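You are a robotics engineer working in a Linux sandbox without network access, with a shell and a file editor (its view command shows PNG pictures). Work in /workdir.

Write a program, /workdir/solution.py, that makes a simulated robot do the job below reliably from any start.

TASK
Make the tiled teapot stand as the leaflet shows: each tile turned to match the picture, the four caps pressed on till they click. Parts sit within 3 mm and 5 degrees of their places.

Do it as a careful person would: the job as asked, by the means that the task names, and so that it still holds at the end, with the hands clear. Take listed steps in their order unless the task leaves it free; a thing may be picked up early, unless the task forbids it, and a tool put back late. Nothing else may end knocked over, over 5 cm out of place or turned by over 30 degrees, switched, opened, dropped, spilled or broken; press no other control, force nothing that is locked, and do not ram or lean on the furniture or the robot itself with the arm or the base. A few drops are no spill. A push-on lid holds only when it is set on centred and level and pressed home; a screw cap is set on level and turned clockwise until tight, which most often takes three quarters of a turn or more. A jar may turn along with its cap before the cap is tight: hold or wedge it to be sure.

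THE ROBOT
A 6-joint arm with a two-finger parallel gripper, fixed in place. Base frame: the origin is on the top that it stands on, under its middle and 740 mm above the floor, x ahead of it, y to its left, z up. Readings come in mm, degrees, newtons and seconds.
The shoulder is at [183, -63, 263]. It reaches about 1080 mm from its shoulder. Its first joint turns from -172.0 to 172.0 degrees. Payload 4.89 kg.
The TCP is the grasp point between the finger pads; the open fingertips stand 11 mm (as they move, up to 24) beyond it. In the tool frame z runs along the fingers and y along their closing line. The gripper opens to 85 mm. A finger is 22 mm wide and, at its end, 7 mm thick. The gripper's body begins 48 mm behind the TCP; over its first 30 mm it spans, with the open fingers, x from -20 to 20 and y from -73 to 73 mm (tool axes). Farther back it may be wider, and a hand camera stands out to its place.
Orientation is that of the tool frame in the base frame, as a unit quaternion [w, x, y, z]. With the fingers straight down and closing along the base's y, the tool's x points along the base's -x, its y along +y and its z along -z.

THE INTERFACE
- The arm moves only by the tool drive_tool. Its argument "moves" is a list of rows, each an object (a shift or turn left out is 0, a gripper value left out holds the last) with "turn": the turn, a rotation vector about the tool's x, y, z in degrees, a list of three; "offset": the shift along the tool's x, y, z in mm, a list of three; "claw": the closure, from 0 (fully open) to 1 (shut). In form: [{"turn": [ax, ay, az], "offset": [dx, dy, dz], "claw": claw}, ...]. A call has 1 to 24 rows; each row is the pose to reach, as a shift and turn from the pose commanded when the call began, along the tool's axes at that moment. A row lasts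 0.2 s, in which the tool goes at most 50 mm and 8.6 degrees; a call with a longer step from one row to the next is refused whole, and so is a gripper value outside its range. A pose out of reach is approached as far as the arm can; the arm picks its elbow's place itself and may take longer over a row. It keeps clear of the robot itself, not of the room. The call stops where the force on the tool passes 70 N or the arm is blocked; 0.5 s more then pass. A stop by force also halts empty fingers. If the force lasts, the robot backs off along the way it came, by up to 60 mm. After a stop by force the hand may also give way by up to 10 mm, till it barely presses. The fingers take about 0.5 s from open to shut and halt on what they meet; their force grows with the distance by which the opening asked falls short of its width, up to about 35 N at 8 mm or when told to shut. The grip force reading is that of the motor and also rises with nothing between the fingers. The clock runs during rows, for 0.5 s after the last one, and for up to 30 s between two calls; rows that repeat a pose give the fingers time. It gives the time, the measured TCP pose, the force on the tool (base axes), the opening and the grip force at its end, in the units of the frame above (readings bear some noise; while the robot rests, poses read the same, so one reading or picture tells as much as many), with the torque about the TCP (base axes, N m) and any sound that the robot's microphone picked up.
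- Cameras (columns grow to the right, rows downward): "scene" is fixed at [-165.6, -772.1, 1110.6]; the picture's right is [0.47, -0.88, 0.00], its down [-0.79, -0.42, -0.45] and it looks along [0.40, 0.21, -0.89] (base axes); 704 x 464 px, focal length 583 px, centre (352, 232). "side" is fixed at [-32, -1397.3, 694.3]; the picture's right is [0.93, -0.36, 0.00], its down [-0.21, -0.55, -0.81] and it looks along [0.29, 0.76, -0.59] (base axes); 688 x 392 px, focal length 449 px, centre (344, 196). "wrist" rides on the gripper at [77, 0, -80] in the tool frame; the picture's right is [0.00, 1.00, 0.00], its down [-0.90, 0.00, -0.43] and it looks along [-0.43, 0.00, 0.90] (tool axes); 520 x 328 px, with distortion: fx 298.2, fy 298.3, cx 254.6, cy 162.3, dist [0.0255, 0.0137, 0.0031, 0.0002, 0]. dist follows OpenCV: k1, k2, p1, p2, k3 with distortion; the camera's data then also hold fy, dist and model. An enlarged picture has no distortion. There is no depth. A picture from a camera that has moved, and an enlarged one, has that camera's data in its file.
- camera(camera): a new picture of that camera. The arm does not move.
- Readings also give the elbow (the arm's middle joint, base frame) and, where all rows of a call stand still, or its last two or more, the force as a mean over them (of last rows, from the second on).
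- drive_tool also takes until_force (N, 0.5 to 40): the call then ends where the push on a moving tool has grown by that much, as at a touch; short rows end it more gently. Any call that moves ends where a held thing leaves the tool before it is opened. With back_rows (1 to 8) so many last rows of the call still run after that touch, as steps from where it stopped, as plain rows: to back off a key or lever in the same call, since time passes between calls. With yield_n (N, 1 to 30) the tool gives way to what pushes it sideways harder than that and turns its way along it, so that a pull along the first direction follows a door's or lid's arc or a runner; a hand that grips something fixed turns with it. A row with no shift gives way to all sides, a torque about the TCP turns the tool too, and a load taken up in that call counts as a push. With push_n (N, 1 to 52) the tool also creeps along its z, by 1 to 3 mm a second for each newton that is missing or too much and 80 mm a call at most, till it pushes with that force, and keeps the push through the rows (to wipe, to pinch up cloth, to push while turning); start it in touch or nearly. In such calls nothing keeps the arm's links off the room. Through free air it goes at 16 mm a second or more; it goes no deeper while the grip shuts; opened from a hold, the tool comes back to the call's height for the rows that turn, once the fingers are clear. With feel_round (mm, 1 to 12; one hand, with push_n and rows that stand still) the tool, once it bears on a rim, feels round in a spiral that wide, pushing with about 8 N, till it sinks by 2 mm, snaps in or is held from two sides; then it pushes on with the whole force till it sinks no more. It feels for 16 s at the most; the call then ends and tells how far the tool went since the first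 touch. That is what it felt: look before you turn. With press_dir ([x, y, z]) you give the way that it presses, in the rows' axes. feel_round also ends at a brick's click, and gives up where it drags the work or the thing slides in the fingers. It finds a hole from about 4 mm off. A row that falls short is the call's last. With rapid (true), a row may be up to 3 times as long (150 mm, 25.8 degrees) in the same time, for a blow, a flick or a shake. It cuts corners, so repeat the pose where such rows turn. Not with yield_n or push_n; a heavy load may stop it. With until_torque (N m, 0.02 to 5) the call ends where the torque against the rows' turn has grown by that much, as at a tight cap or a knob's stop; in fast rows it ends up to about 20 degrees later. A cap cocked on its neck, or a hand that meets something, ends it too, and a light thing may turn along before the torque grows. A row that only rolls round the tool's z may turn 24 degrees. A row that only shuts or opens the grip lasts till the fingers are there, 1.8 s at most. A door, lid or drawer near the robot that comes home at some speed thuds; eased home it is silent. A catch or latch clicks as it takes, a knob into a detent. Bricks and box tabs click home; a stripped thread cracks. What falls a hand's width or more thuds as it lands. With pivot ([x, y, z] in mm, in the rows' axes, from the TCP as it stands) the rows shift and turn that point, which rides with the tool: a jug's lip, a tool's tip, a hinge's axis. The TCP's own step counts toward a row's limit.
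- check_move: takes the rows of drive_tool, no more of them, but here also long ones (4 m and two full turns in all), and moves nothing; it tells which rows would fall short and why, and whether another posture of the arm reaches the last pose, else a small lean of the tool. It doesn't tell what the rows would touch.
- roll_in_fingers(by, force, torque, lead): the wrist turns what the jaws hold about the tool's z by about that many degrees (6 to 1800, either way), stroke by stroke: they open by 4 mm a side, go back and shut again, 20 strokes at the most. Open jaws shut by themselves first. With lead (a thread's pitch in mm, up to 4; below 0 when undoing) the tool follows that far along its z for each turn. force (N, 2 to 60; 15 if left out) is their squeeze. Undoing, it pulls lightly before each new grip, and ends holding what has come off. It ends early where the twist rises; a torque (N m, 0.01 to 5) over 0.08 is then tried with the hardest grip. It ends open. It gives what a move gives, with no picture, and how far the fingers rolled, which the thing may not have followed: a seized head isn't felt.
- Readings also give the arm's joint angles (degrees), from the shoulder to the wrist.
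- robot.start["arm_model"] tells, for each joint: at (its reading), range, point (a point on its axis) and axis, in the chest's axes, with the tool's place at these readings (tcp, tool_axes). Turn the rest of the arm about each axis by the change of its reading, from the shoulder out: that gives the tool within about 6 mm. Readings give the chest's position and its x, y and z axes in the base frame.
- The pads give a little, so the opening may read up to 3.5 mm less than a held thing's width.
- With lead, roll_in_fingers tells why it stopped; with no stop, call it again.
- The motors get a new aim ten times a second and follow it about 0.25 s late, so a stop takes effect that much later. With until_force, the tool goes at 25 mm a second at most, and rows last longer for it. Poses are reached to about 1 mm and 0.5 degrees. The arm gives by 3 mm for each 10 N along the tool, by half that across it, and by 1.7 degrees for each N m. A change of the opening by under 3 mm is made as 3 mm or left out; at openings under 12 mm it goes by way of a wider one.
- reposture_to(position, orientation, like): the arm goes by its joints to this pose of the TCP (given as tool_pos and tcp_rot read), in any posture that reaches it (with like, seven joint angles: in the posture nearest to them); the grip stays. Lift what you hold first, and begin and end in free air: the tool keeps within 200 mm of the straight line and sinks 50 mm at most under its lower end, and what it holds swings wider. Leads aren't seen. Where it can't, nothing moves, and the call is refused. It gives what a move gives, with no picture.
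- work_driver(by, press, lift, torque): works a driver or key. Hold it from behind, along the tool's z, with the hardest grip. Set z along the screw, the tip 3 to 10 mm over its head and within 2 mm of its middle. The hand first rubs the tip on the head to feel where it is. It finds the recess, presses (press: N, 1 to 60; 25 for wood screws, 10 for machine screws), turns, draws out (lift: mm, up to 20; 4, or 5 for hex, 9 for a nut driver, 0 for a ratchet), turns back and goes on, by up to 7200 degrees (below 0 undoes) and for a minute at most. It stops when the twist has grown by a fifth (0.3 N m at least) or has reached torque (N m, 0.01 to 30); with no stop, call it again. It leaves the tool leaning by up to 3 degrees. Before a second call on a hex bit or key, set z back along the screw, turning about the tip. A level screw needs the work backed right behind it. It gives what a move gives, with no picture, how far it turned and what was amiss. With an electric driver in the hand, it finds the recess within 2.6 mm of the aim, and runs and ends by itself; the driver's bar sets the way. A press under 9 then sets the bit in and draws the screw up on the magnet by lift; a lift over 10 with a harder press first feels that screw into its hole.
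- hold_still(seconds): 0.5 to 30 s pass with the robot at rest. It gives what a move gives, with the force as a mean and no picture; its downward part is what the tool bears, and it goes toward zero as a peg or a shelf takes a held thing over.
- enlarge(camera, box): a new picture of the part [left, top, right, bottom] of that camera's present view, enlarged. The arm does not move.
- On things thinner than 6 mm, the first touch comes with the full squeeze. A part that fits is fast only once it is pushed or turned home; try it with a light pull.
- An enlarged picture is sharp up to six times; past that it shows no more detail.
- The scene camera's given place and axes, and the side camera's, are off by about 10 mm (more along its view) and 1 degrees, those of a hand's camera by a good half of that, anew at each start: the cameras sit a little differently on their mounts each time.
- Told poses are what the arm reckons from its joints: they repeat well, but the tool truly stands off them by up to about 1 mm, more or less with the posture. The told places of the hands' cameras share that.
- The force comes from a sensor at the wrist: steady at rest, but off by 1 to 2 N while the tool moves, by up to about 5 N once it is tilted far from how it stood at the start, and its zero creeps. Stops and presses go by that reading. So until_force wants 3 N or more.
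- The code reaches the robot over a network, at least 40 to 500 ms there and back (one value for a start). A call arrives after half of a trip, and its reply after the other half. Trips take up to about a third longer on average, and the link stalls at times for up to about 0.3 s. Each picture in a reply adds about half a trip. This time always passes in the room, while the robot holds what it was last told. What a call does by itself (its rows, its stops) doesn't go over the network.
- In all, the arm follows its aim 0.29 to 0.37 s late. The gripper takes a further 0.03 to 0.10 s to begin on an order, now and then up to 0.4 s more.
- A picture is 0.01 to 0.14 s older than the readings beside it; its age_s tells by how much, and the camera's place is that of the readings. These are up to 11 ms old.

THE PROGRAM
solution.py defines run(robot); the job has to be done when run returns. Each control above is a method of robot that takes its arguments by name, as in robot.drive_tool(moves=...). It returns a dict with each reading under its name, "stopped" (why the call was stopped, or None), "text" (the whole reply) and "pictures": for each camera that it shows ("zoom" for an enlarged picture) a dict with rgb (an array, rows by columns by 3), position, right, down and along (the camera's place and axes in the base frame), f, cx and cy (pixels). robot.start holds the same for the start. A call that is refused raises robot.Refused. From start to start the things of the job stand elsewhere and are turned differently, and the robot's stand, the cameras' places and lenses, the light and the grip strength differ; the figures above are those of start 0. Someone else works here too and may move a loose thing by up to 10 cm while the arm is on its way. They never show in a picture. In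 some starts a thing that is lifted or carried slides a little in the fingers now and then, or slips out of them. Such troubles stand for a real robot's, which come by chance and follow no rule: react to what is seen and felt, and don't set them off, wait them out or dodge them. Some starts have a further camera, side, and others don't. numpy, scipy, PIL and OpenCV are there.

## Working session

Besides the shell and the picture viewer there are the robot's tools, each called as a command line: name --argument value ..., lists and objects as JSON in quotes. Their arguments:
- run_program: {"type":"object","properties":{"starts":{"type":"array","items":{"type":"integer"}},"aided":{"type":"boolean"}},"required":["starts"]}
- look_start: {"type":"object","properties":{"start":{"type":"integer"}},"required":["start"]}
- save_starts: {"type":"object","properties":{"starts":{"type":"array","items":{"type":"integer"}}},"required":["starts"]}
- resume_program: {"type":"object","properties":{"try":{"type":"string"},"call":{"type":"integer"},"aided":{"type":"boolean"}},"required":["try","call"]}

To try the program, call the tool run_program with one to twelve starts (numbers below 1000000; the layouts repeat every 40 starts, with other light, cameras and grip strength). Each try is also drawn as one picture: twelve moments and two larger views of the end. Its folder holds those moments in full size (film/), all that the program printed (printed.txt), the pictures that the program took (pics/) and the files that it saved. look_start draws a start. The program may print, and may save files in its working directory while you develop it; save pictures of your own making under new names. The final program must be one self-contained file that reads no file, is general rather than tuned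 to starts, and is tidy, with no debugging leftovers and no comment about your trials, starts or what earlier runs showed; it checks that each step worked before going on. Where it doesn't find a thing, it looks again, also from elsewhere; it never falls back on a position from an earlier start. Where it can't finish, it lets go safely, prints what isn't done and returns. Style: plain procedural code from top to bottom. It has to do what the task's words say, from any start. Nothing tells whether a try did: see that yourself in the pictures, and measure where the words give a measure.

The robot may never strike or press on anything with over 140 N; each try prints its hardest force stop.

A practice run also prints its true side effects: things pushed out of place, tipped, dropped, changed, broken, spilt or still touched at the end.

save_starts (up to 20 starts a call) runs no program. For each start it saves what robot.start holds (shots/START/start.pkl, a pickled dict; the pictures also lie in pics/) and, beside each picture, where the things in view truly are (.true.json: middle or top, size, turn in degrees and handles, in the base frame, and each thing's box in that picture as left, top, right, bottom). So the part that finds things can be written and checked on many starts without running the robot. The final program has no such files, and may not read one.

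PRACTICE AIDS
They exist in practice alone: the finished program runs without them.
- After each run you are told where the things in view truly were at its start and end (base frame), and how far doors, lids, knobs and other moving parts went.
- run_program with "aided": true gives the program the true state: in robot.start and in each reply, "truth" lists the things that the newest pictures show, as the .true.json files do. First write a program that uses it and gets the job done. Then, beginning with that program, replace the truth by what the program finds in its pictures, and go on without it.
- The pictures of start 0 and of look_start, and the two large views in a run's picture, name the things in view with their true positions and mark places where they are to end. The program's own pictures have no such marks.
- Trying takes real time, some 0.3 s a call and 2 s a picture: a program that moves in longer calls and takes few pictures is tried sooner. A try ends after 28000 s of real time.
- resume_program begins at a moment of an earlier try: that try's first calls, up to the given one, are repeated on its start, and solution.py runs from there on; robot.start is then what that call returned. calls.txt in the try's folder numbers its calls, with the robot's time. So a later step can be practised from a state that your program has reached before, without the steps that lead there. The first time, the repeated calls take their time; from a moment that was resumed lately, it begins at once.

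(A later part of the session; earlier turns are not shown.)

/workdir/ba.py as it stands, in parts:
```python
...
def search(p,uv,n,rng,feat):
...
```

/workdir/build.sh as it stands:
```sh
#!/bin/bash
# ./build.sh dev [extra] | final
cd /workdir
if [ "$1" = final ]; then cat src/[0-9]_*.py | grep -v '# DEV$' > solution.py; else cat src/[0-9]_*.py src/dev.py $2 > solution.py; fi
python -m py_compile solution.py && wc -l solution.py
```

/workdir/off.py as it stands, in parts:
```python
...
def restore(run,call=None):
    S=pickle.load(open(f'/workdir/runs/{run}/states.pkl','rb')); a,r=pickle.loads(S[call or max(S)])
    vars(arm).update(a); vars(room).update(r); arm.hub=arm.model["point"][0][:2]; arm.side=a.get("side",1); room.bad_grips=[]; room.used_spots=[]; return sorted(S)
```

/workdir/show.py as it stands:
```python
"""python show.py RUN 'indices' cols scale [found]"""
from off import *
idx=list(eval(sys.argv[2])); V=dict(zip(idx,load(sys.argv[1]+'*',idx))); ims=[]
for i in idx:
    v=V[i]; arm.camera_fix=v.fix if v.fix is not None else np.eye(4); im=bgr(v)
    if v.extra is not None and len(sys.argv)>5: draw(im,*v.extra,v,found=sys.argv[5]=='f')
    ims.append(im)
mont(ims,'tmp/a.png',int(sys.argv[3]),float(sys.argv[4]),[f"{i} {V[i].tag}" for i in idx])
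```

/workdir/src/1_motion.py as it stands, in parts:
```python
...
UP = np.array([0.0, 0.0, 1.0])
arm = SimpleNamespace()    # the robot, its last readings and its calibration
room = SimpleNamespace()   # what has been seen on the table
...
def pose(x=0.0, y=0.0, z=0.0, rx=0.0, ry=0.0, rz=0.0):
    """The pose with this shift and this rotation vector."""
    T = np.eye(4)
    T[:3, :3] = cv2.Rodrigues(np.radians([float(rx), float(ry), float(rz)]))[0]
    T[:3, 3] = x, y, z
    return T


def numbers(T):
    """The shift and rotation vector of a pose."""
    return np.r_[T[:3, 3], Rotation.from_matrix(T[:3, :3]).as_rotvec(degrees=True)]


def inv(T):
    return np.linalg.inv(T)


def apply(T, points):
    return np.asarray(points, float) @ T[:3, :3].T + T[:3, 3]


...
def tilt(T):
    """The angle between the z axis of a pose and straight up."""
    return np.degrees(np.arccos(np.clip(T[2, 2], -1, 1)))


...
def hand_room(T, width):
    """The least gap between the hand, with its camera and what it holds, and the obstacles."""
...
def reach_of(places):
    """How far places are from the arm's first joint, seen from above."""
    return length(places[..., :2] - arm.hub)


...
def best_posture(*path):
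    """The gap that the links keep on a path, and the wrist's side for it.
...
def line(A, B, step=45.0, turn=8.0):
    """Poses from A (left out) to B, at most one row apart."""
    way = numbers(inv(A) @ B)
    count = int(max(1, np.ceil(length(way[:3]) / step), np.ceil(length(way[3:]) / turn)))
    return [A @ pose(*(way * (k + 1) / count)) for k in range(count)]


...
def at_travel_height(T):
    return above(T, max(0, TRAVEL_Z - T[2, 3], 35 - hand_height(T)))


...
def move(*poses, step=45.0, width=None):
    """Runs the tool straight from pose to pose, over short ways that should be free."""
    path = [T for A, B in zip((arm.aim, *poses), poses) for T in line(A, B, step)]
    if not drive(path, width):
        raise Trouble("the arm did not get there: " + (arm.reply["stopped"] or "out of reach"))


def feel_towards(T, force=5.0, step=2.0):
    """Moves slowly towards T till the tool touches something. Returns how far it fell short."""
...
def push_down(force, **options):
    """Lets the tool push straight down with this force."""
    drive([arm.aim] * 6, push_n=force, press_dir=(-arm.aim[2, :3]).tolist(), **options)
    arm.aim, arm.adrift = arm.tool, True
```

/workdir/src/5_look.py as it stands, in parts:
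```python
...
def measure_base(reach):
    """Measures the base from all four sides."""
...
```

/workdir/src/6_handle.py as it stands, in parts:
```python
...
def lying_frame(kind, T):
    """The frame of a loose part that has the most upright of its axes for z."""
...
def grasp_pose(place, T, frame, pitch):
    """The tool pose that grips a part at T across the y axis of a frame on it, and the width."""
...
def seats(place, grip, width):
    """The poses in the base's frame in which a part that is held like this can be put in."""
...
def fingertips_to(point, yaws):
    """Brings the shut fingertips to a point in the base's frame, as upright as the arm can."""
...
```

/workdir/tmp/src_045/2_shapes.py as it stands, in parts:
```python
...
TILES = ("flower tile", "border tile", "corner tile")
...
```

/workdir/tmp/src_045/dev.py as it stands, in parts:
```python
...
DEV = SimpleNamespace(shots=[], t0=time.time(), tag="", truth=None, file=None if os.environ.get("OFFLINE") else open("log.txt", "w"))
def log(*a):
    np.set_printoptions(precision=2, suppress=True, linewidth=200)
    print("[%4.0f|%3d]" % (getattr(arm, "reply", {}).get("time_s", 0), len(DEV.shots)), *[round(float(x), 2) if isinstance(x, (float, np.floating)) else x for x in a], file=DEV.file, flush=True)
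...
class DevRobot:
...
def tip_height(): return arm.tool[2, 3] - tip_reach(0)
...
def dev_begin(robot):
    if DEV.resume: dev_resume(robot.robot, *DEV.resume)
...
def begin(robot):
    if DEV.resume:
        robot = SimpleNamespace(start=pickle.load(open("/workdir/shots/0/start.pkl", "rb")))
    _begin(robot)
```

View /workdir/runs/046_start69/film.png

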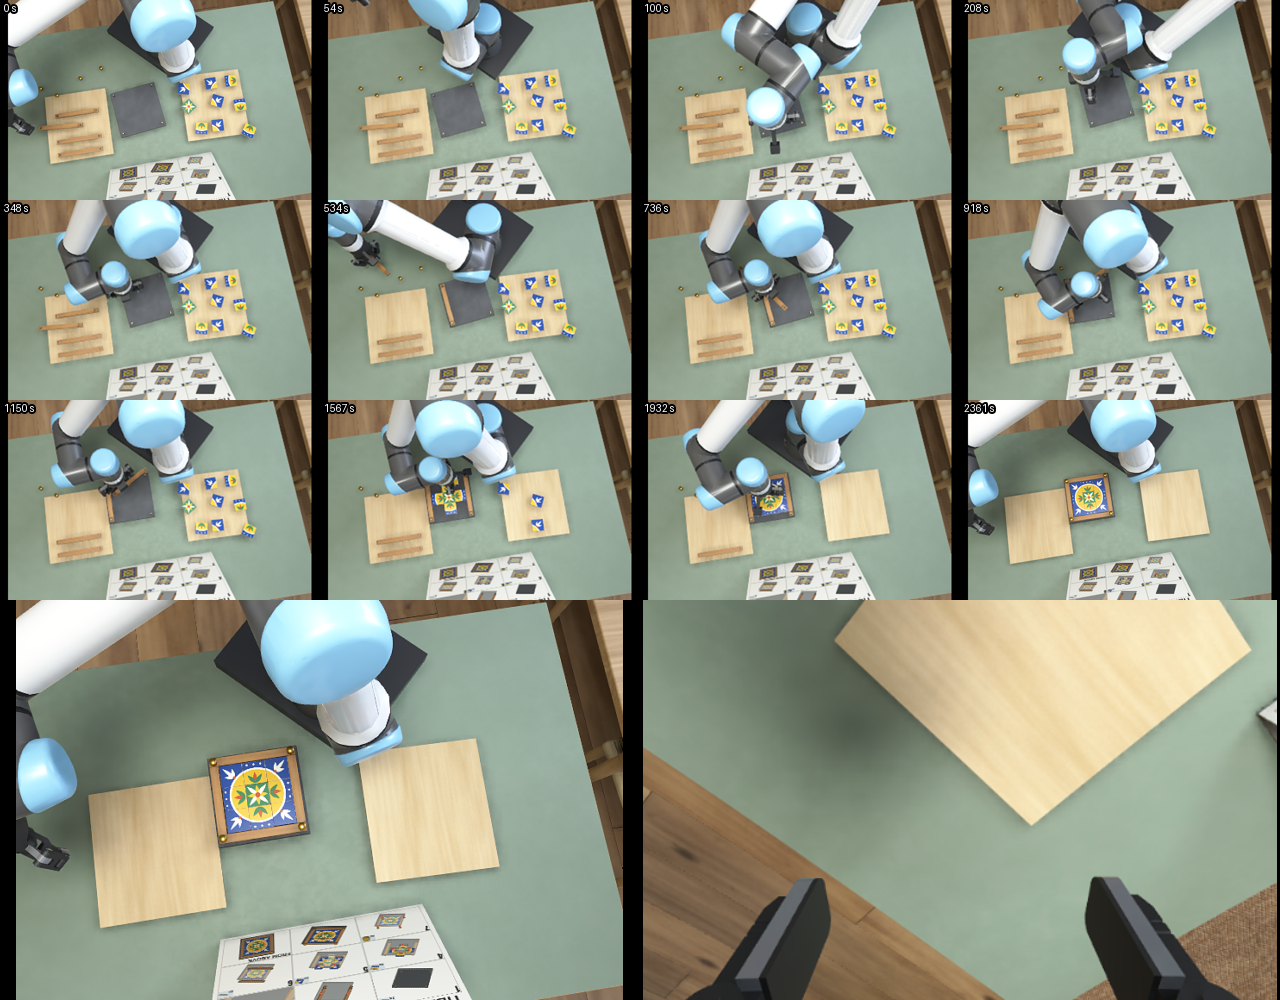

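```bash
cd /workdir && sed -n 336,349p runs/046_start69/log.txt | cut -c1-250; sed -n 735,755p runs/046_start69/calls.txt | cut -c1-300; python show.py 046_start69 '[17,18,19,20,21,22,23,24,25,154,155,156,157,158,159]' 5 0.6 f
```

```text
[ 837|149] placed corner tile [0. 0. 0.] [ 0.  0. -0.] q 0.0
[ 842|150] examine rail [  0.23 529.42   8.  ] 1.5 [(0.99, 4)]
[ 844|152]    lies [(0, 0.98, 554), (35, 0.71, 409), (180, 0.64, 367), (90, 0.68, 347), (90, 0.57, 330), (35, 0.49, 278)]
[ 844|152]    -> [ -0.53 528.63   6.83] yaw 21.99 tilt 0.0 q 0.98 
[ 844|152] plan cost 193.3 yaw -158.01 lean 10.0 stance [ 0. 10.  0.] True room 272.84
[ 856|153] pregrasp [-0.08  0.46  0.06 -0.02 -0.31 -0.02] 0.99
[ 860|153] gripped 18.0 of 18.0 force [ 1.1 -0.2  1.9] [-0.85  0.16  0.13  0.05 -0.05  0.01]
[ 863|154] held [ 0.   -0.29  0.03] [0.58 0.05 0.12] at [-9.16  0.05 19.04] q 0.83 w 18.0 
[ 875|155] base check [-1.    0.2  -0.11] 0.73
[ 889|159] TROUBLE the arm cannot bring the rail to its place like this
[ 897|159]    !! stopped in row 24: the held thing left the tool; the commanded pose is now the measured one
[ 897|159] TROUBLE the arm stopped on its way: stopped in row 24: the held thing left the tool; the commanded pose is now the measured one
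[ 899|159] ===== rail [ 0. 82.] call 751
[ 901|159] anchor [-0.17  0.21  0.11 -0.29 -0.14 -0.07]
735 875.5 s enlarge
736 875.6 s check_move
737 876.9 s drive_tool
738 877.0 s enlarge
739 877.1 s check_move
740 881.0 s drive_tool
741 881.1 s enlarge
742 881.2 s check_move
743 884.9 s drive_tool
744 885.0 s enlarge
745 885.1 s check_move
746 888.8 s drive_tool
747 888.9 s enlarge
748 890.6 s hold_still
749 891.6 s check_move
750 897.1 s drive_tool
751 898.7 s hold_still
752 898.7 s check_move
753 900.8 s drive_tool
754 901.7 s reposture_to
755 901.8 s enlarge
```

View /workdir/tmp/a.png

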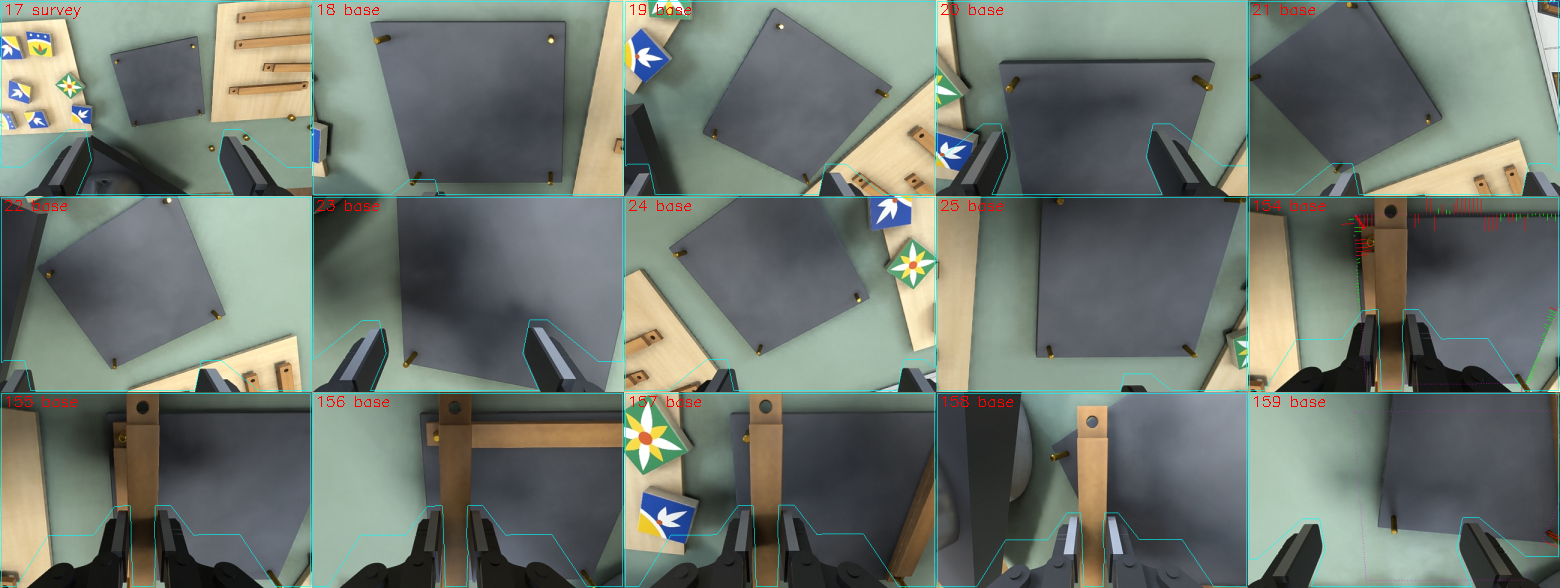

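```bash
cd /workdir && for f in $(grep -l "base is no longer\|base do not agree" runs/0[2-4]*/log.txt); do echo "== $f"; grep "base is no longer\|base do not agree\|\] base \[" $f | cut -c1-120; done; ls runs/0[2-4]*/log.txt | wc -l; cat fake.py; cat off.py | head -40
```

```text
== runs/027_start7/log.txt
[  65| 13] base [(0.86, 0.29)] [414.65  21.08   0.     0.     0.    45.85]
[ 109| 25] TROUBLE the pictures of the base do not agree
[ 183| 38] base [(0.85, 0.4)] [362.7  -56.67   0.     0.     0.    44.7 ]
== runs/043_start29/log.txt
[  90| 12] base [0.56, 0.15, 0.15] [335.87  73.56   0.     0.     0.    51.8 ]
[1273|170] TROUBLE the base is no longer where it was seen
[1382|185] base [0.32, 0.18, 0.12] [331.97  70.8    0.     0.     0.    51.64]
[1939|265] TROUBLE the base is no longer where it was seen
[2090|280] base [0.3, 0.18, 0.12] [328.38  73.23   0.     0.     0.    50.42]
== runs/046_start62/log.txt
[ 128| 17] base [0.53, 0.17, 0.14] [334.01  77.47   0.     0.     0.    54.27]
[ 187| 29] TROUBLE the pictures of the base do not agree
[ 292| 41] base [0.53, 0.18, 0.16, 0.11] [373.4  140.9    0.     0.     0.    53.78]
== runs/046_start69/log.txt
[ 100| 18] base [0.68, 0.14, 0.13] [331.92  69.46   0.     0.     0.    52.03]
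[ 134| 30] TROUBLE the pictures of the base do not agree
[ 201| 42] base [0.65, 0.16, 0.12, 0.12, 0.1] [277.69  72.54   0.     0.     0.    51.89]
[ 923|164] TROUBLE the base is no longer where it was seen
[1008|176] base [0.5, 0.14, 0.13] [314.34  10.22   0.     0.     0.    45.25]
101
from off import *
import off
class Fake:
    class Refused(Exception): pass
    def __init__(s): s.calls=0; s.flips=0
    def rep(s,T,a):
        x,y,z,w=Rotation.from_matrix(T[:3,:3]).as_quat()
        return {"tcp_rot":[w,x,y,z],"tool_pos":T[:3,3],"joint angles":a,"grip_width":arm.width,"ft_force":[0,0,0],"text":"time_s","stopped":None}
    def check_move(s,moves): return {"text":"ok"}
    def drive_tool(s,moves,**k):
        a=arm.angles
        for m in moves:
            T=arm.aim@pose(*m['offset'],*m['turn']); r=solve_joints(T,a)
            if 'claw' in m: arm.width=85*(1-m['claw'])
            if r is None: raise Exception('fake unreachable')
            a=r[0]
        return s.rep(T,a)
    def reposture_to(s,position,orientation,like):
        w,x,y,z=orientation; T=pose(*position,*Rotation.from_quat([x,y,z,w]).as_rotvec(degrees=True))
        a=solve_joints(T,np.array(like))[0]; s.flips+=a[5]*arm.angles[5]<0
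        return s.rep(T,a)
arm.robot=Fake()
"""offline helpers"""
import os,glob,pickle,sys,time
os.environ["OFFLINE"]="1"
for f in sorted(glob.glob('/workdir/src/[0-9]_*.py'))+['/workdir/src/dev.py']: exec(compile(open(f).read(),f,'exec'),globals())
from mont import mont
np.set_printoptions(precision=2,suppress=True,linewidth=200)
arm.clicks=0; arm.camera_fix=np.eye(4); room.leaflet=None
def load(run,n=None):
    S=pickle.load(open(sorted(glob.glob('/workdir/runs/'+run+'/shots.pkl'))[0],'rb')); V=[]
    for s in (S[:n] if not isinstance(n,list) else [S[i] for i in n]):
        if 'rgb' not in s: s['rgb']=cv2.imdecode(s['jpg'],1)[:,:,::-1]
        arm.camera_fix=s['fix'] if s.get('fix') is not None else np.eye(4); arm.tool=s['T']; arm.width=s.get('width',s.get('grip',85))
        v=as_view(s); v.tag=s.get('tag'); v.truth=s.get('truth'); v.T=s['T']; v.fix=s.get('fix'); v.width=arm.width; v.extra=s.get('extra'); V.append(v)
    return V
def bgr(v,shade=True):
    im=v.rgb[:,:,::-1].astype(np.uint8).copy()
    if shade:
        c,_=cv2.findContours(v.clear,cv2.RETR_LIST,cv2.CHAIN_APPROX_SIMPLE); cv2.drawContours(im,c,-1,(255,255,0),1)
    return im
def draw(im,kind,T,v,col=(255,0,255),found=False):
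    e=visible_edges(kind,T,v)
    for p in project(v,apply(T,e[:,:3]))[0]:
        if 0<=p[0]<im.shape[1]-1 and 0<=p[1]<im.shape[0]-1: im[int(round(p[1])),int(round(p[0]))]=col
    if found:
        E=find_edges(e,T,v,0.6); m=edge_misses([E],T,np.zeros(12))
        for p,n,r in zip(E.pixels,E.outward,m): cv2.line(im,tuple(p.round().astype(int)),tuple((p-n*np.clip(r,-.6,.6)*40).round().astype(int)),(0,0,255) if abs(r)>.3 else (0,255,0),1)
    return im
def truepose(t):
    k=t['name']; k={'frame rail':'rail','corner cap':'cap','slate base':'base'}.get(k,k)
    y=t.get('yaw',0)-{'border tile':90,'corner tile':180}.get(k,0); c=list(t['centre'])
    if k=='base': c[2]=0
    return k,pose(*c,rz=y)@pose(rx=180 if t['tilt']>150 else 0)
def restore(run,call=None):
    S=pickle.load(open(f'/workdir/runs/{run}/states.pkl','rb')); a,r=pickle.loads(S[call or max(S)])
    vars(arm).update(a); vars(room).update(r); arm.hub=arm.model["point"][0][:2]; arm.side=a.get("side",1); room.bad_grips=[]; room.used_spots=[]; return sorted(S)
```

```bash
cd /workdir && cat > t20.py <<'E'
from fake import *
print(restore('046_start69',457), arm.hub, numbers(room.base))
arm.held=None; arm.side=-1
for shift in ((0,0),(-30,-25)):
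  base=pose(*shift)@room.base; room.middle=base[:3,3]; old=room.base; room.base=base
  print('base',base[:3,3], reach_of(base[:3,3]))
  for place in room.places:
    r=reach_of(apply(room.base, place.pose[:3, 3] + place.entry))
    if r>230: continue
    lean = 10 * np.ceil(max(0, 197 - r) / 38)
    out=[]
    for pitch in (0,10,-10,20,-20,30,-30):
        T=pose(500,-100,7)@pose(rx=tilt(place.pose)); best=[]
        for turn in (0,180) if place.kind=='rail' else (0,90,180,270) if place.kind in TILES else (0,):
            g,w=grasp_pose(place,T,lying_frame(place.kind,T)@pose(rz=turn),pitch); grip=inv(g)@T; arm.width=w
            for seat in seats(place,grip,w):
                P=pose(*room.base[:3,:3]@place.entry)@room.base@seat@inv(grip); Q=pose(z=40)@P; end=at_travel_height(Q)
                best.append((round(best_posture(end,*line(end,Q,step=25),P)[0]) if best_posture(end,*line(end,Q,step=25),P)[0]>-99 else -99, round(hand_room(Q,w)), round(best_posture(P)[0])))
        out.append((pitch,max(best) if best else None))
    print(place.kind,place.pose[:2,3],round(r),lean,out)
  room.base=old
E
python t20.py
```

```text
[341, 426, 457, 504, 546, 602, 658, 703, 751, 973, 1068, 1126, 1154, 1182, 1227, 1257, 1288, 1361, 1415, 1458, 1512, 1595, 1646, 1683, 1730, 1788, 1856] [60.  0.] [277.28  72.83   0.     0.     0.    52.21]
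base [277.28  72.83   0.  ] 229.16302986166306
rail [ 0. 82.] 196 10.0 [(0, (30, 37, 30)), (10, (58, 25, 58)), (-10, (84, 47, 84)), (20, (104, 28, 104)), (-20, (103, 50, 103)), (30, None), (-30, None)]
flower tile [0. 0.] 229 0.0 [(0, (58, 71, 58)), (10, (103, 71, 103)), (-10, (104, 71, 104)), (20, (104, 77, 104)), (-20, (104, 77, 104)), (30, None), (-30, None)]
border tile [ 0. 48.] 206 0.0 [(0, (29, 34, 29)), (10, (54, 42, 54)), (-10, (54, 42, 54)), (20, (54, 49, 54)), (-20, (85, 49, 85)), (30, None), (-30, None)]
border tile [-48.   0.] 189 10.0 [(0, None), (10, (52, 40, 52)), (-10, (52, 40, 52)), (20, (96, 46, 96)), (-20, (96, 46, 96)), (30, None), (-30, None)]
corner tile [-48.  48.] 148 20.0 [(0, None), (10, None), (-10, None), (20, None), (-20, None), (30, None), (-30, None)]
corner tile [-48. -48.] 215 0.0 [(0, (40, 69, 40)), (10, None), (-10, (85, 77, 85)), (20, None), (-20, (101, 84, 101)), (30, None), (-30, None)]
rail [-82.   0.] 167 10.0 [(0, None), (10, None), (-10, (38, 52, 38)), (20, None), (-20, (84, 56, 84)), (30, None), (-30, None)]
cap [-82.  82.] 118 30.0 [(0, None), (10, None), (-10, None), (20, None), (-20, None), (30, None), (-30, None)]
base [247.28  47.83   0.  ] 193.29295003184643
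rail [ 0. 82.] 157 20.0 [(0, None), (10, None), (-10, (37, 9, 37)), (20, None), (-20, (89, 11, 89)), (30, None), (-30, None)]
flower tile [0. 0.] 193 10.0 [(0, None), (10, (59, 42, 59)), (-10, (59, 42, 59)), (20, (104, 47, 104)), (-20, (104, 47, 104)), (30, None), (-30, None)]
border tile [ 0. 48.] 168 10.0 [(0, None), (10, None), (-10, None), (20, None), (-20, (44, 19, 44)), (30, None), (-30, None)]
border tile [ -0. -48.] 226 0.0 [(0, (54, 79, 54)), (10, (15, 63, 15)), (-10, (94, 87, 94)), (20, None), (-20, (101, 94, 101)), (30, None), (-30, None)]
border tile [-48.   0.] 156 20.0 [(0, None), (10, None), (-10, None), (20, (52, 17, 52)), (-20, (52, 17, 52)), (30, None), (-30, None)]
corner tile [48. 48.] 230 0.0 [(0, (59, 44, 59)), (10, (78, 52, 78)), (-10, (78, 52, 78)), (20, (89, 59, 89)), (-20, (104, 59, 104)), (30, None), (-30, None)]
corner tile [-48.  48.] 112 30.0 [(0, None), (10, None), (-10, None), (20, None), (-20, None), (30, None), (-30, None)]
corner tile [-48. -48.] 188 10.0 [(0, None), (10, (42, 34, 42)), (-10, (56, 47, 56)), (20, None), (-20, (101, 54, 101)), (30, None), (-30, None)]
rail [-82.   0.] 138 20.0 [(0, None), (10, None), (-10, None), (20, None), (-20, (58, 26, 58)), (30, None), (-30, None)]
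cap [-82.  82.] 80 40.0 [(0, None), (10, None), (-10, None), (20, None), (-20, None), (30, None), (-30, None)]
cap [-82. -82.] 213 0.0 [(0, (38, 79, 38)), (10, (92, 51, 92)), (-10, (92, 86, 92)), (20, (101, 82, 101)), (-20, (102, 67, 102)), (30, None), (-30, None)]
```

```bash
cd /workdir && python - <<'E'
import glob,re,numpy as np
R={}
for f in sorted(glob.glob('runs/0[2-4]*/log.txt')):
    L=[l.rstrip() for l in open(f)]
    base=None; place=None; side=1
    for i,l in enumerate(L):
        if 'calibrated' in l: base=np.array(re.search(r'calibrated \[(.*?)\]',l).group(1).split(),float)
        if 'SWUNG' in l: side=int(l.split('SWUNG')[1].split()[0])
        m=re.search(r'===== (.*) \[ *(-?\d+)\. +(-?\d+)\.\]',l)
        if m: place=m.groups()
        if 'passed its limit' in l:
            r=None
            if base is not None:
                a=np.radians(base[5]); p=base[:2]+np.array([[np.cos(a),-np.sin(a)],[np.sin(a),np.cos(a)]])@np.array(place[1:],float); r=round(np.hypot(p[0]-60,p[1]))
            print(f[5:-8],place,'reach',r,'side',side); 
            for k in L[i-2:i+2]: print('     ',k[:130])
    if base is not None:
        base=np.array(re.search(r'calibrated \[(.*?)\]',[l for l in L if 'calibrated' in l][0]).group(1).split(),float)
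        a=np.radians(base[5]); P=base[:2]+np.array([(82,82),(-82,82),(82,-82),(-82,-82)])@np.array([[np.cos(a),-np.sin(a)],[np.sin(a),np.cos(a)]]).T
        R[int(f.split('start')[1].split('/')[0])%40]=round(np.hypot(P[:,0]-60,P[:,1]).min())
print(sorted(R.items()))
E
```

```text
021_start17 ('cap', '82', '82') reach 338 side 1
      [1067|187] lowered [ 0.3  -0.1   1.48  0.04 -0.05 -0.09] F [-0.3  0.   1.4] [0.0, -0.05, -0.03]
      [1074|187] cap top 42.28 [ 0.  -0.2  1.5]
      [1075|187]    !! heard: snap | stopped in row 4: the force on the tool passed its limit at 93 N (the readings are from after the s
      [1075|187] pressed 18 42.18 [-1.2 -0.3  1.9]
027_start7 ('cap', '-82', '-82') reach 337 side 1
      [2336|352] lined up 0 [ 0.    0.1  -0.08  0.12]
      [2338|352] lowered [-0.23  0.08  7.81 -0.02  0.01  0.21] F [-2.6  0.5  0.5] [-0.07, -0.37, -0.01]
      [2349|352]    !! the tool went since the first touch: [0.4, 0.0, -3.3] | stopped in row 6: the force on the tool passed its limit 
      [2349|352] felt round [ 0.65  0.12 -1.6  -0.13 -0.02 -0.92] F [-1.4 -0.1  1.5] [-0.04, -0.24, -0.01]
041_start97 ('cap', '82', '82') reach 338 side 1
      [1405|194] lined up 0 [-0.22  0.22 -0.2   0.2 ]
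      [1407|194] lowered [ 0.02 -0.1   7.56  0.07 -0.07  0.07] F [ 0.  -0.4  0.4] [0.01, -0.02, 0.0]
      [1411|194]    !! the tool went since the first touch: [-1.5, -0.3, -2.3] | stopped in row 6: the force on the tool passed its limi
      [1411|194] felt round [ 1.34  0.82 -1.54  0.07 -0.07  0.07] F [-1.3  0.  -0.2] [-0.02, -0.11, 0.0]
046_start60 ('cap', '-82', '-82') reach 332 side 1
      [1894|275] lowered [-0.21  0.55  1.89  0.21  0.09  0.12] F [-0.1 -0.1  0.5] [0.0, 0.01, -0.02]
      [1902|275] cap top 42.38 [0.4 0.1 0.9]
      [1903|275]    !! heard: snap | stopped in row 3: the force on the tool passed its limit at 92 N (the readings are from after the s
      [1903|275] pressed 30 42.38 [0.6 0.7 2.2]
[(0, 532), (1, 516), (2, 496), (3, 488), (4, 497), (5, 248), (6, 513), (7, 234), (8, 491), (9, 521), (10, 489), (11, 237), (12, 438), (13, 458), (14, 535), (15, 434), (16, 497), (17, 175), (18, 510), (19, 521), (20, 210), (21, 246), (22, 171), (23, 510), (24, 482), (25, 452), (26, 492), (27, 500), (28, 511), (29, 147)]
```

```bash
cd /workdir && python - <<'E'
import glob,re,numpy as np
out=[]
for f in sorted(glob.glob('runs/0[2-4]*/log.txt')):
    L=[l.rstrip() for l in open(f)]
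    base=None; place=None; side=1
    for i,l in enumerate(L):
        if 'calibrated' in l: base=np.array(re.search(r'calibrated \[(.*?)\]',l).group(1).split(),float)
        if 'SWUNG' in l: side=int(l.split('SWUNG')[1].split()[0])
        m=re.search(r'===== (.*) \[ *(-?\d+)\. +(-?\d+)\.\]',l)
        if m: place=m.groups()
        if ('pressed' in l or 'felt round' in l) and place and place[0]=='cap' and base is not None:
            a=np.radians(base[5]); p=base[:2]+np.array([[np.cos(a),-np.sin(a)],[np.sin(a),np.cos(a)]])@np.array(place[1:],float); r=round(np.hypot(p[0]-60,p[1]))
            if r<440: out.append((side,r,f[5:-8],re.sub(' +',' ',l[11:100]),'<<<<<< '+L[i-1][15:140] if 'limit' in L[i-1] else ''))
for o in sorted(out): print(*o)
E
```

```text
-1 139 046_start69 felt round [ 0.06 0.79 1.66 -0.22 -0.11 0.08] F [-0.3 0.5 2.4] [-0.1, -0.12, 0.05] 
-1 139 046_start69 pressed 30 40.68 [ 1.3 -0.3 30.4] 
-1 165 043_start29 felt round [ 0.55 -0.02 1.38 -0.01 -0.1 -1.07] F [-0.5 -0.8 7. ] [-0.01, -0.18, -0.01] 
-1 165 043_start29 pressed 30 40.78 [ 1.2 -1.4 31.3] 
-1 171 043_start22 pressed 30 40.88 [ 3.9 -0.1 30.2] 
-1 175 041_start97 felt round [ 0.45 1.53 -1.71 -0.38 -0.16 -0.63] F [-0.5 0.5 1. ] [-0.02, -0.11, 0.02] 
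-1 175 041_start97 pressed 30 40.78 [ 3.3 1.4 29.8] 
-1 176 021_start17 pressed 18 41.28 [ 2.5 -2.1 16.4] 
-1 176 028_start17 pressed 30 40.98 [ 3.7 -1. 27.9] 
-1 184 027_start7 pressed 30 40.98 [-0.8 -0.9 29.8] 
-1 210 043_start20 pressed 30 41.08 [ 1.7 -1.4 30.1] 
-1 210 046_start60 pressed 30 40.78 [ 2.2 -0.5 30.1] 
-1 233 046_start62 pressed 30 41.08 [ 2.5 0.1 30. ] 
-1 234 028_start47 pressed 30 41.18 [ 2.2 -0.5 30.6] 
-1 234 035_start87 pressed 30 40.98 [ 2. -1.1 31. ] 
-1 237 041_start91 felt round [ 0.11 0.88 3.01 -0.03 0.2 -0.08] F [1.1 0.3 1.9] [-0.02, 0.07, 0.01] 
-1 237 041_start91 pressed 30 41.18 [ 1.9 -0.3 31.9] 
-1 238 025_start51 pressed 18 30.98 [ 1.4 -0.7 19.1] 15.6 
-1 238 025_start51 pressed 30 28.28 [ 1.9 -0.7 30.3] 15.6 
-1 238 025_start51 pressed 30 40.88 [ 1.1 -0.3 30.1] 0.0 
-1 238 025_start51 pressed 42 28.28 [ 0. -2.4 43. ] 15.6 
-1 238 028_start11 felt round [-0.8 -0.04 1.42 -0.35 -0.39 -1.2 ] F [0.5 0.3 1.8] [-0.01, 0.03, -0.04] 
-1 238 028_start11 pressed 30 40.98 [ 4.8 0. 31.8] 
-1 238 033_start11 pressed 30 40.88 [ 1.3 -0.7 31.6] 
-1 246 043_start21 pressed 30 41.18 [ 0.4 -0.2 28.9] 
-1 246 046_start61 pressed 30 42.28 [ 1.2 -1. 29.9] 
-1 248 026_start5 felt round [-0.55 0.96 1.91 -0.01 -0.08 0.14] F [0.6 0.7 1.8] [-0.12, 0.06, 0.03] 
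-1 248 026_start5 pressed 30 41.08 [ 1. -0.3 28.9] 
-1 248 033_start45 pressed 30 40.98 [ 1.4 0.1 29.1] 
-1 248 035_start85 felt round [ 0.58 0.67 2.08 0.11 -0.04 0.13] F [0.8 0.7 0.3] [-0.07, 0.13, 0.0] 
-1 248 035_start85 pressed 30 40.88 [ 2.5 0.3 29.1] 
-1 262 021_start17 pressed 18 41.98 [-0.6 -0.3 16.4] 
-1 262 021_start17 pressed 30 40.78 [ 0.5 -1.1 31.9] 
-1 262 028_start17 felt round [-0.18 0.59 1.65 0.1 0.06 0.85] F [-2.1 1.1 7.3] [-0.05, -0.08, -0.02] 
-1 262 028_start17 pressed 30 41.28 [ 0.3 -1.1 32. ] 
-1 262 041_start97 felt round [-0.48 0.6 1.61 -0.05 -0.16 0.91] F [-1.3 -0.3 6.5] [-0.01, -0.04, 0.0] 
-1 262 041_start97 pressed 30 40.88 [ 0.8 -1.1 31.7] 
-1 276 046_start69 felt round [-0.12 -0.28 0.96 -0.01 0.29 -0.26] F [3.4 0.9 7.7] [-0.2, -0.25, 0.02] 
-1 276 046_start69 pressed 30 40.68 [ 0.5 -0.2 28.9] 
-1 282 043_start29 pressed 30 40.88 [-0.3 -1.3 30.2] 
-1 283 046_start69 felt round [ 0.63 -0.58 1.44 0.01 0.14 -0.09] F [-0.5 0.1 2.3] [-0.03, -0.02, 0.01] 
-1 283 046_start69 pressed 30 40.68 [ 0.3 0.6 28.7] 
-1 295 043_start22 pressed 30 40.88 [ 1. -0.2 30.5] 
-1 300 027_start7 pressed 30 40.88 [-0.9 0.6 30.8] 
1 319 043_start29 pressed 30 42.18 [-7.1 -1.6 29.1] 
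1 332 046_start60 pressed 30 42.38 [0.6 0.7 2.2] <<<<<< ! heard: snap | stopped in row 3: the force on the tool passed its limit at 92 N (the readings are from after the stop); the 
1 333 046_start62 pressed 30 42.18 [-4.9 1.7 30.4] 
1 337 027_start7 felt round [ 0.65 0.12 -1.6 -0.13 -0.02 -0.92] F [-1.4 -0.1 1.5] [-0.04, -0.24, -0.01] <<<<<< ! the tool went since the first touch: [0.4, 0.0, -3.3] | stopped in row 6: the force on the tool passed its limit at 70 N (t
1 337 027_start7 pressed 30 40.78 [-5.4 5.6 29.6] 
1 338 021_start17 pressed 18 42.18 [-1.2 -0.3 1.9] <<<<<< ! heard: snap | stopped in row 4: the force on the tool passed its limit at 93 N (the readings are from after the stop); the 
1 338 028_start17 felt round [-0.48 -0.33 0.46 -0.21 0.09 -0.1 ] F [-0.5 -0.3 2.3] [0.02, -0.11, 0.0] 
1 338 041_start97 felt round [ 1.34 0.82 -1.54 0.07 -0.07 0.07] F [-1.3 0. -0.2] [-0.02, -0.11, 0.0] <<<<<< ! the tool went since the first touch: [-1.5, -0.3, -2.3] | stopped in row 6: the force on the tool passed its limit at 74 N 
1 338 041_start97 pressed 30 40.88 [-5.5 -1.6 29.6] 
1 349 025_start51 pressed 18 28.48 [-2.6 1.3 17.8] 15.6 
1 349 028_start11 pressed 30 41.08 [-6.9 3.3 31.8] 
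1 349 033_start11 pressed 30 41.18 [-5.8 3.1 29. ] 
1 359 028_start47 pressed 30 40.98 [-4.8 3.4 29.2] 
1 359 035_start87 pressed 30 42.18 [-5. 4.1 30.2] 
1 359 043_start21 felt round [ 0.54 -0.14 0.62 -0.19 0. -0.11] F [-0.2 -0.2 1.4] [0.01, -0.05, 0.0] 
1 367 026_start5 felt round [ 0.19 -0.79 -0.16 0.38 -0.11 0.06] F [0.5 0.2 0.7] [0.0, 0.02, 0.06] 
1 367 033_start45 pressed 30 40.88 [-6.4 2.8 31.5] 
1 367 035_start85 pressed 30 40.78 [-4.7 3. 29.2] 
1 370 046_start69 felt round [ 0.29 -0.15 -1.75 -0.07 0.04 0.4 ] F [-0.9 0.1 4.8] [0.03, -0.03, 0.03] 
1 370 046_start69 pressed 30 41.98 [-6.7 2.4 29. ] 
1 377 035_start87 pressed 30 40.98 [-7. -0.4 30.1] 
1 378 028_start47 pressed 30 42.28 [-6.6 -0.3 30.4] 
1 388 041_start91 pressed 30 41.98 [-6.9 -0.7 30.2] 
1 389 025_start51 pressed 18 30.18 [ 0.4 -0.1 9.6] 15.6 
1 389 025_start51 pressed 30 28.58 [-4.3 0. 30.2] 15.6 
1 389 025_start51 pressed 30 41.28 [-5.9 -1. 28.5] 0.0 
1 389 025_start51 pressed 42 28.48 [-7.2 -0.3 42.4] 15.6 
1 389 028_start11 pressed 30 41.08 [-7.1 -1.2 29.8] 
1 389 033_start11 pressed 30 41.28 [-7.1 -0.7 30.4] 
1 390 021_start17 felt round [-0.15 -0.45 -1.76 -0. -0.25 -0.66] F [ 4.6 -6. 9.1] [-0.02, -0.21, -0.03] 
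1 390 021_start17 pressed 18 40.88 [-18.2 2. 49.3] 
1 390 028_start17 pressed 30 40.68 [-8.5 0.1 28.4] 
1 390 041_start97 pressed 30 41.08 [-6. 0.6 27.6] 
1 393 043_start29 pressed 30 40.98 [-11.8 -0.8 30.3] 
1 394 026_start5 felt round [-0.71 -1.35 1.53 0.27 0.11 -0.17] F [ 0.4 -0.4 1.4] [-0.05, 0.07, 0.04] 
1 394 033_start45 felt round [ 0.06 -0.5 -2.34 -0.1 0.08 -1.17] F [-5.2 -1.5 22.7] [0.0, 0.33, -0.02] 
1 394 033_start45 pressed 30 40.98 [-5.7 0.9 29.5] 
1 395 035_start85 felt round [-0.76 -0.36 0.68 -0.24 -0.06 0.06] F [0.6 0.2 2.6] [-0.05, 0.15, -0.03] 
1 395 035_start85 pressed 30 40.98 [-6.8 -1.6 29.8] 
1 396 043_start21 felt round [ 0.07 0.16 2.12 -0.15 -0.22 0.11] F [-0.7 0.2 1.3] [-0.03, -0.08, 0.03] 
1 396 043_start21 pressed 30 40.78 [-7.4 3. 30.2] 
1 396 046_start61 felt round [-0.18 0.28 1.91 0.07 0.07 -0.08] F [-0.7 -0.4 3.2] [0.09, -0.03, -0.01] 
1 396 046_start61 pressed 30 41.08 [-6.8 1.8 31.5] 
1 401 043_start22 pressed 30 40.88 [-7.2 0.6 29.7] 
1 412 027_start7 pressed 30 40.88 [-8.4 4.1 30.6] 
1 434 028_start15 pressed 30 40.48 [-4. 6. 29.6] 
1 434 041_start95 pressed 30 40.68 [-2.6 6.2 28.5] 
1 438 027_start12 pressed 30 41.38 [-2.2 7.4 31.5] 
1 438 033_start52 pressed 30 40.98 [-1.8 7.8 31.9] 
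1 438 035_start92 felt round [-0.3 0.28 -0.14 0.06 -0.09 -0.45] F [-1.2 0.2 8.3] [0.0, -0.19, 0.01] 
1 438 035_start92 pressed 30 40.88 [-2.2 6.6 29.7] 
```

```bash
cd /workdir && cat src/x_exp.py; cat > src/x_exp.py <<'E'
DEV.resume = ("046_start60", 1178)
def run(robot):
    robot = DevRobot(robot); begin(robot); dev_begin(robot)
    place = [p for p in room.places if p.kind == "cap" and p.pose[0, 3] < 0 and p.pose[1, 3] < 0][0]
    for side in (1, -1):
        arm.side = side
        measure_base(4)
        for method in ("push", "pos"):
            for yaw in range(0, 360, 45):
                try:
                    fingertips_to(place.pose[:3, 3] + 22 * UP, [yaw])
                    s = feel_towards(pose(z=-22) @ arm.aim, 4)
                    h0 = tip_height(); t0 = arm.reply["time_s"]
                    if method == "push": push_down(30)
                    else: feel_towards(pose(z=-14) @ arm.aim, 30, 2)
                    log(side, method, yaw, h0, tip_height(), arm.force, arm.reply["time_s"] - t0, arm.angles)
                    move(pose(z=45) @ arm.aim, step=10)
                except Trouble as t:
                    log("trouble", t)
E
./build.sh dev src/x_exp.py
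```

```text
DEV.resume = ("035_start91", 701)
def peek(tag):
    take_view(); t = min([t for t in DEV.shots[-1]["truth"] if "rail" in t["name"]], key=lambda t: length(t["centre"] - DEV.home[:3, 3]))
    print(tag, t["centre"], t["tilt"], room.base[:3, :3].T @ arm.force, (inv(room.base) @ arm.tool)[:3, 3])
def run(robot):
    robot = DevRobot(robot); begin(robot); dev_begin(robot); log("")
    arm.aim, arm.adrift, arm.side = arm.tool, True, wrist_side()
    place = room.places[11]; DEV.home = room.base @ place.pose
    out = unit(place.pose[:3, 3] * (1, 1, 0)); OUT = room.base[:3, :3] @ out
    for end in (-1, 1):
        fingertips_to(apply(place.pose, (55 * end, 0, 0)) - 23 * out + 28 * UP, heading(place.pose) + np.array([90, 270]))
        print(feel_towards(pose(z=-20) @ arm.aim, step=4)); peek("down")
        feel_towards(pose(*6 * OUT) @ arm.aim, 3, 0.7); peek("pushed")
        move(pose(*-3 * OUT) @ arm.aim, step=2); peek("back")
        move(pose(z=25) @ arm.aim)
    press_rail(place)
1943 solution.py
```

resume_program --try "046_start60" --call 1178

```text
start 60: the program ran to its end; ended at 2322 s after 212 calls; force stops 1, the hardest at 92 N; side effects: none; picture: runs/047_start60/film.png
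truly, at the start (base frame, mm): slate base middle [383.0, 41.0, 18.0], turned -45.0 degrees; flower tile middle [235.0, 183.0, 16.0], turned -113.0 degrees; border tile middle [44.0, 385.0, 7.0], turned 118.0 degrees; corner tile middle [254.0, 311.0, 16.0], turned -47.0 degrees; border tile middle [127.0, 354.0, 16.0], turned 115.0 degrees; corner tile middle [127.0, 184.0, 16.0], turned 47.0 degrees; border tile middle [351.0, 215.0, 14.0], turned -93.0 degrees; corner tile middle [175.0, 284.0, 16.0], turned 117.0 degrees; border tile middle [200.0, 397.0, 16.0], turned -175.0 degrees; corner tile middle [188.0, 123.0, 16.0], turned -133.0 degrees; frame rail middle [570.0, -186.0, 16.0], turned -40.0 degrees; frame rail middle [603.0, -146.0, 16.0], turned -40.0 degrees; frame rail middle [640.0, -103.0, 16.0], turned -40.0 degrees; frame rail middle [673.0, -63.0, 16.0], turned -40.0 degrees; corner cap middle [392.0, -217.0, 6.0], turned -118.0 degrees; corner cap middle [468.0, -256.0, 6.0], turned 150.0 degrees
truly, at the end (base frame, mm): slate base middle [383.0, 40.0, 18.0], turned -45.0 degrees; flower tile middle [382.0, 41.0, 21.0], turned -135.0 degrees; border tile middle [416.0, 7.0, 21.0], turned 45.0 degrees; corner tile middle [383.0, -27.0, 21.0], turned 45.0 degrees; border tile middle [416.0, 75.0, 21.0], turned 136.0 degrees; corner tile middle [450.0, 41.0, 21.0], turned 135.0 degrees; border tile middle [349.0, 6.0, 21.0], turned -45.0 degrees; corner tile middle [382.0, 109.0, 21.0], turned -135.0 degrees; border tile middle [347.0, 74.0, 21.0], turned -134.0 degrees; corner tile middle [314.0, 40.0, 21.0], turned -45.0 degrees; frame rail middle [324.0, 98.0, 21.0], turned -135.0 degrees; frame rail middle [441.0, -17.0, 21.0], turned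 45.0 degrees; frame rail middle [440.0, 99.0, 21.0], turned -45.0 degrees; frame rail middle [325.0, -18.0, 21.0], turned -45.0 degrees; corner cap middle [383.0, -76.0, 35.0], turned 98.0 degrees; corner cap middle [468.0, -256.0, 6.0], turned 150.0 degrees
```

```bash
cd /workdir && grep -v "anchor\|check:" runs/047_start60/log.txt | cut -c1-170
```

```text
[1937|  4] 1 push 0 41.08 40.98 [-5.3  3.3 30.2] 2.1 [-37.1  11.3   0.  150.8 162.1  89.8  97.3]
[1948|  4] 1 push 45 41.08 40.98 [-4.7  3.9 29.1] 2.0 [-36.9  11.3   0.  150.9 162.4  90.   52.6]
[1959|  4] 1 push 90 41.18 41.08 [-5.2  3.7 30.1] 2.1 [-36.8  11.3   0.  150.7 161.9  90.1   7.8]
[1969|  4] 1 push 135 41.18 41.08 [-5.1  4.  29.8] 2.0 [-36.8  11.3   0.  150.8 162.   90.2 -37. ]
[1980|  4] 1 push 180 41.08 40.98 [-4.6  3.4 29.8] 2.0 [-37.1  11.3   0.  150.9 162.4  89.9 -82.6]
[1990|  4] 1 push 225 41.38 41.28 [-4.7  2.9 29.9] 2.0 [ -36.8   11.3    0.   150.7  161.8   90.2 -127.3]
[2001|  4] 1 push 270 41.28 41.18 [-5.4  3.6 29.6] 2.1 [ -36.9   11.2    0.   150.8  162.    90.1 -172.1]
[2020|  4] 1 push 315 41.18 41.08 [-4.9  4.  29.3] 2.0 [-37.   11.2   0.  150.7 161.8  89.9 142.5]
[2030|  4] 1 pos 0 41.08 41.08 [-1.   0.1  2.4] 2.0 [-36.7  11.2   0.  150.8 162.1  90.3  98.1]
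[2040|  4] 1 pos 45 41.08 41.08 [ 0.  -1.   2.1] 2.1 [-36.9  11.2   0.  150.7 161.7  90.   52.8]
[2050|  4] 1 pos 90 41.08 41.08 [-0.2  0.1  2.3] 2.1 [-36.8  11.2   0.  150.6 161.7  90.2   8. ]
[2059|  4] 1 pos 135 41.18 41.18 [0.3 0.2 1.1] 2.2 [-36.8  11.2   0.  150.8 162.   90.2 -37.1]
[2069|  4] 1 pos 180 41.18 41.18 [ 0.1 -0.1  2.1] 2.1 [-36.9  11.2   0.  150.8 162.   90.1 -82.2]
[2078|  4] 1 pos 225 41.28 41.18 [-0.2  0.4  0.6] 2.1 [ -36.8   11.2    0.   150.7  162.    90.2 -127. ]
[2087|  4] 1 pos 270 41.38 41.38 [0.6 0.1 2.2] 2.0 [ -36.8   11.2    0.   150.8  162.1   90.2 -172.1]
[2105|  4] 1 pos 315 41.08 41.08 [0.1 0.1 1.4] 1.9 [-37.1  11.2   0.  150.9 162.1  89.9 142.6]
[2116|  4] SWUNG -1 [ 435.88 -136.81  150.  ] [-39.7  25.1   0.  105.8 -49.2 -89.9 -90. ]
[2152|  8] -1 push 0 41.38 41.18 [ 0.2 -0.7 30.5] 2.1 [-37.   27.6   0.  120.5 -32.  -89.9 -82.4]
[2162|  8] -1 push 45 41.18 40.98 [ 0.5  0.3 27.8] 2.0 [ -37.    27.7    0.   120.4  -32.   -90.  -127.3]
[2173|  8] -1 push 90 41.28 41.08 [ 0.2 -1.  30.7] 2.1 [ -36.9   27.7    0.   120.4  -32.1  -90.1 -172.3]
[2192|  8] -1 push 135 41.38 41.18 [-0.1 -0.1 30.6] 2.1 [-37.   27.6   0.  120.5 -31.9 -90.  142.7]
[2203|  8] -1 push 180 41.08 40.88 [-0.1 -0.3 30.4] 2.0 [-37.   27.6   0.  120.5 -31.9 -90.   97.5]
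[2213|  8] -1 push 225 40.98 40.78 [ 0.6 -0.6 30.6] 2.0 [-36.9  27.6   0.  120.5 -32.  -90.1  52.9]
[2224|  8] -1 push 270 41.18 40.98 [ 0.  -1.2 30.7] 2.0 [-37.1  27.5   0.  120.6 -31.7 -89.8   7.3]
[2235|  8] -1 push 315 41.18 40.98 [ 0.   0.2 30.4] 2.1 [-36.9  27.6   0.  120.5 -31.9 -90.2 -37.5]
[2245|  8] -1 pos 0 41.08 41.08 [-0.1 -0.1  2.1] 2.2 [-37.2  27.5   0.  120.6 -31.8 -89.7 -82.4]
[2255|  8] -1 pos 45 41.38 41.38 [-0.6 -0.1  2. ] 2.3 [ -37.    27.5    0.   120.5  -31.9  -89.9 -127.4]
[2264|  8] -1 pos 90 41.08 41.08 [-0.9  0.   2.5] 2.1 [ -37.    27.6    0.   120.5  -32.   -90.  -172.4]
[2283|  8] -1 pos 135 41.08 41.08 [ 0.8 -0.5  2.1] 2.3 [-36.9  27.5   0.  120.6 -31.8 -90.1 142.5]
[2292|  8] -1 pos 180 41.08 41.08 [0.7 1.  2.9] 2.1 [-37.   27.5   0.  120.6 -31.8 -90.   97.7]
[2302|  8] -1 pos 225 41.08 41.08 [0.3 0.8 2.3] 2.1 [-37.   27.6   0.  120.5 -31.9 -90.   52.6]
[2311|  8] -1 pos 270 41.18 41.18 [-0.1 -0.1  1.9] 2.1 [-36.9  27.6   0.  120.5 -32.  -90.1   7.4]
[2321|  8] -1 pos 315 41.18 41.18 [ 0.3 -0.5  2.1] 2.1 [-36.7  27.6   0.  120.4 -32.  -90.2 -37. ]
```

```bash
cd /workdir && sed -n 1166,1180p runs/046_start60/calls.txt; grep "=====" runs/046_start60/log.txt | tail -5; cat > src/x_exp.py <<'E'
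DEV.resume = ("046_start60", 1178)
SIDE, METHOD, YAW = 1, "push", 90
def run(robot):
    robot = DevRobot(robot); begin(robot); dev_begin(robot)
    arm.aim, arm.adrift = arm.tool, True
    place = [p for p in room.places if p.kind == "cap" and p.pose[0, 3] < 0 and p.pose[1, 3] < 0][0]
    arm.side = SIDE
    fingertips_to(place.pose[:3, 3] + 22 * UP, [YAW])
    s = feel_towards(pose(z=-22) @ arm.aim, 4)
    print("top", tip_height())
    for force in {"push": (30,), "slow": range(8, 40, 3), "pos": (35,)}[METHOD]:
        if METHOD == "pos": feel_towards(pose(z=-16) @ arm.aim, force, 0.7)
        else: push_down(force)
        print(force, round(tip_height(), 1), arm.force, arm.clicks, arm.reply["stopped"])
        if arm.clicks: break
E
./build.sh dev src/x_exp.py
```

```text
1166 1886.7 s enlarge
1167 1887.1 s check_move
1168 1890.0 s drive_tool
1169 1890.2 s enlarge
1170 1891.7 s drive_tool
1171 1894.3 s drive_tool
1172 1895.6 s drive_tool
1173 1897.1 s drive_tool
1174 1897.3 s check_move
1175 1898.9 s drive_tool
1176 1901.6 s drive_tool
1177 1902.9 s drive_tool
1178 1904.7 s drive_tool
1179 1905.0 s check_move
1180 1907.4 s drive_tool
[1597|231] ===== cap [82. 82.] call 995
[1639|239] ===== cap [-82.  82.] call 1025
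[1795|259] ===== cap [-82. -82.] call 1113
[1905|275] ===== cap [ 82. -82.] call 1178
[2309|339] ===== None None call 1417
1939 solution.py
```

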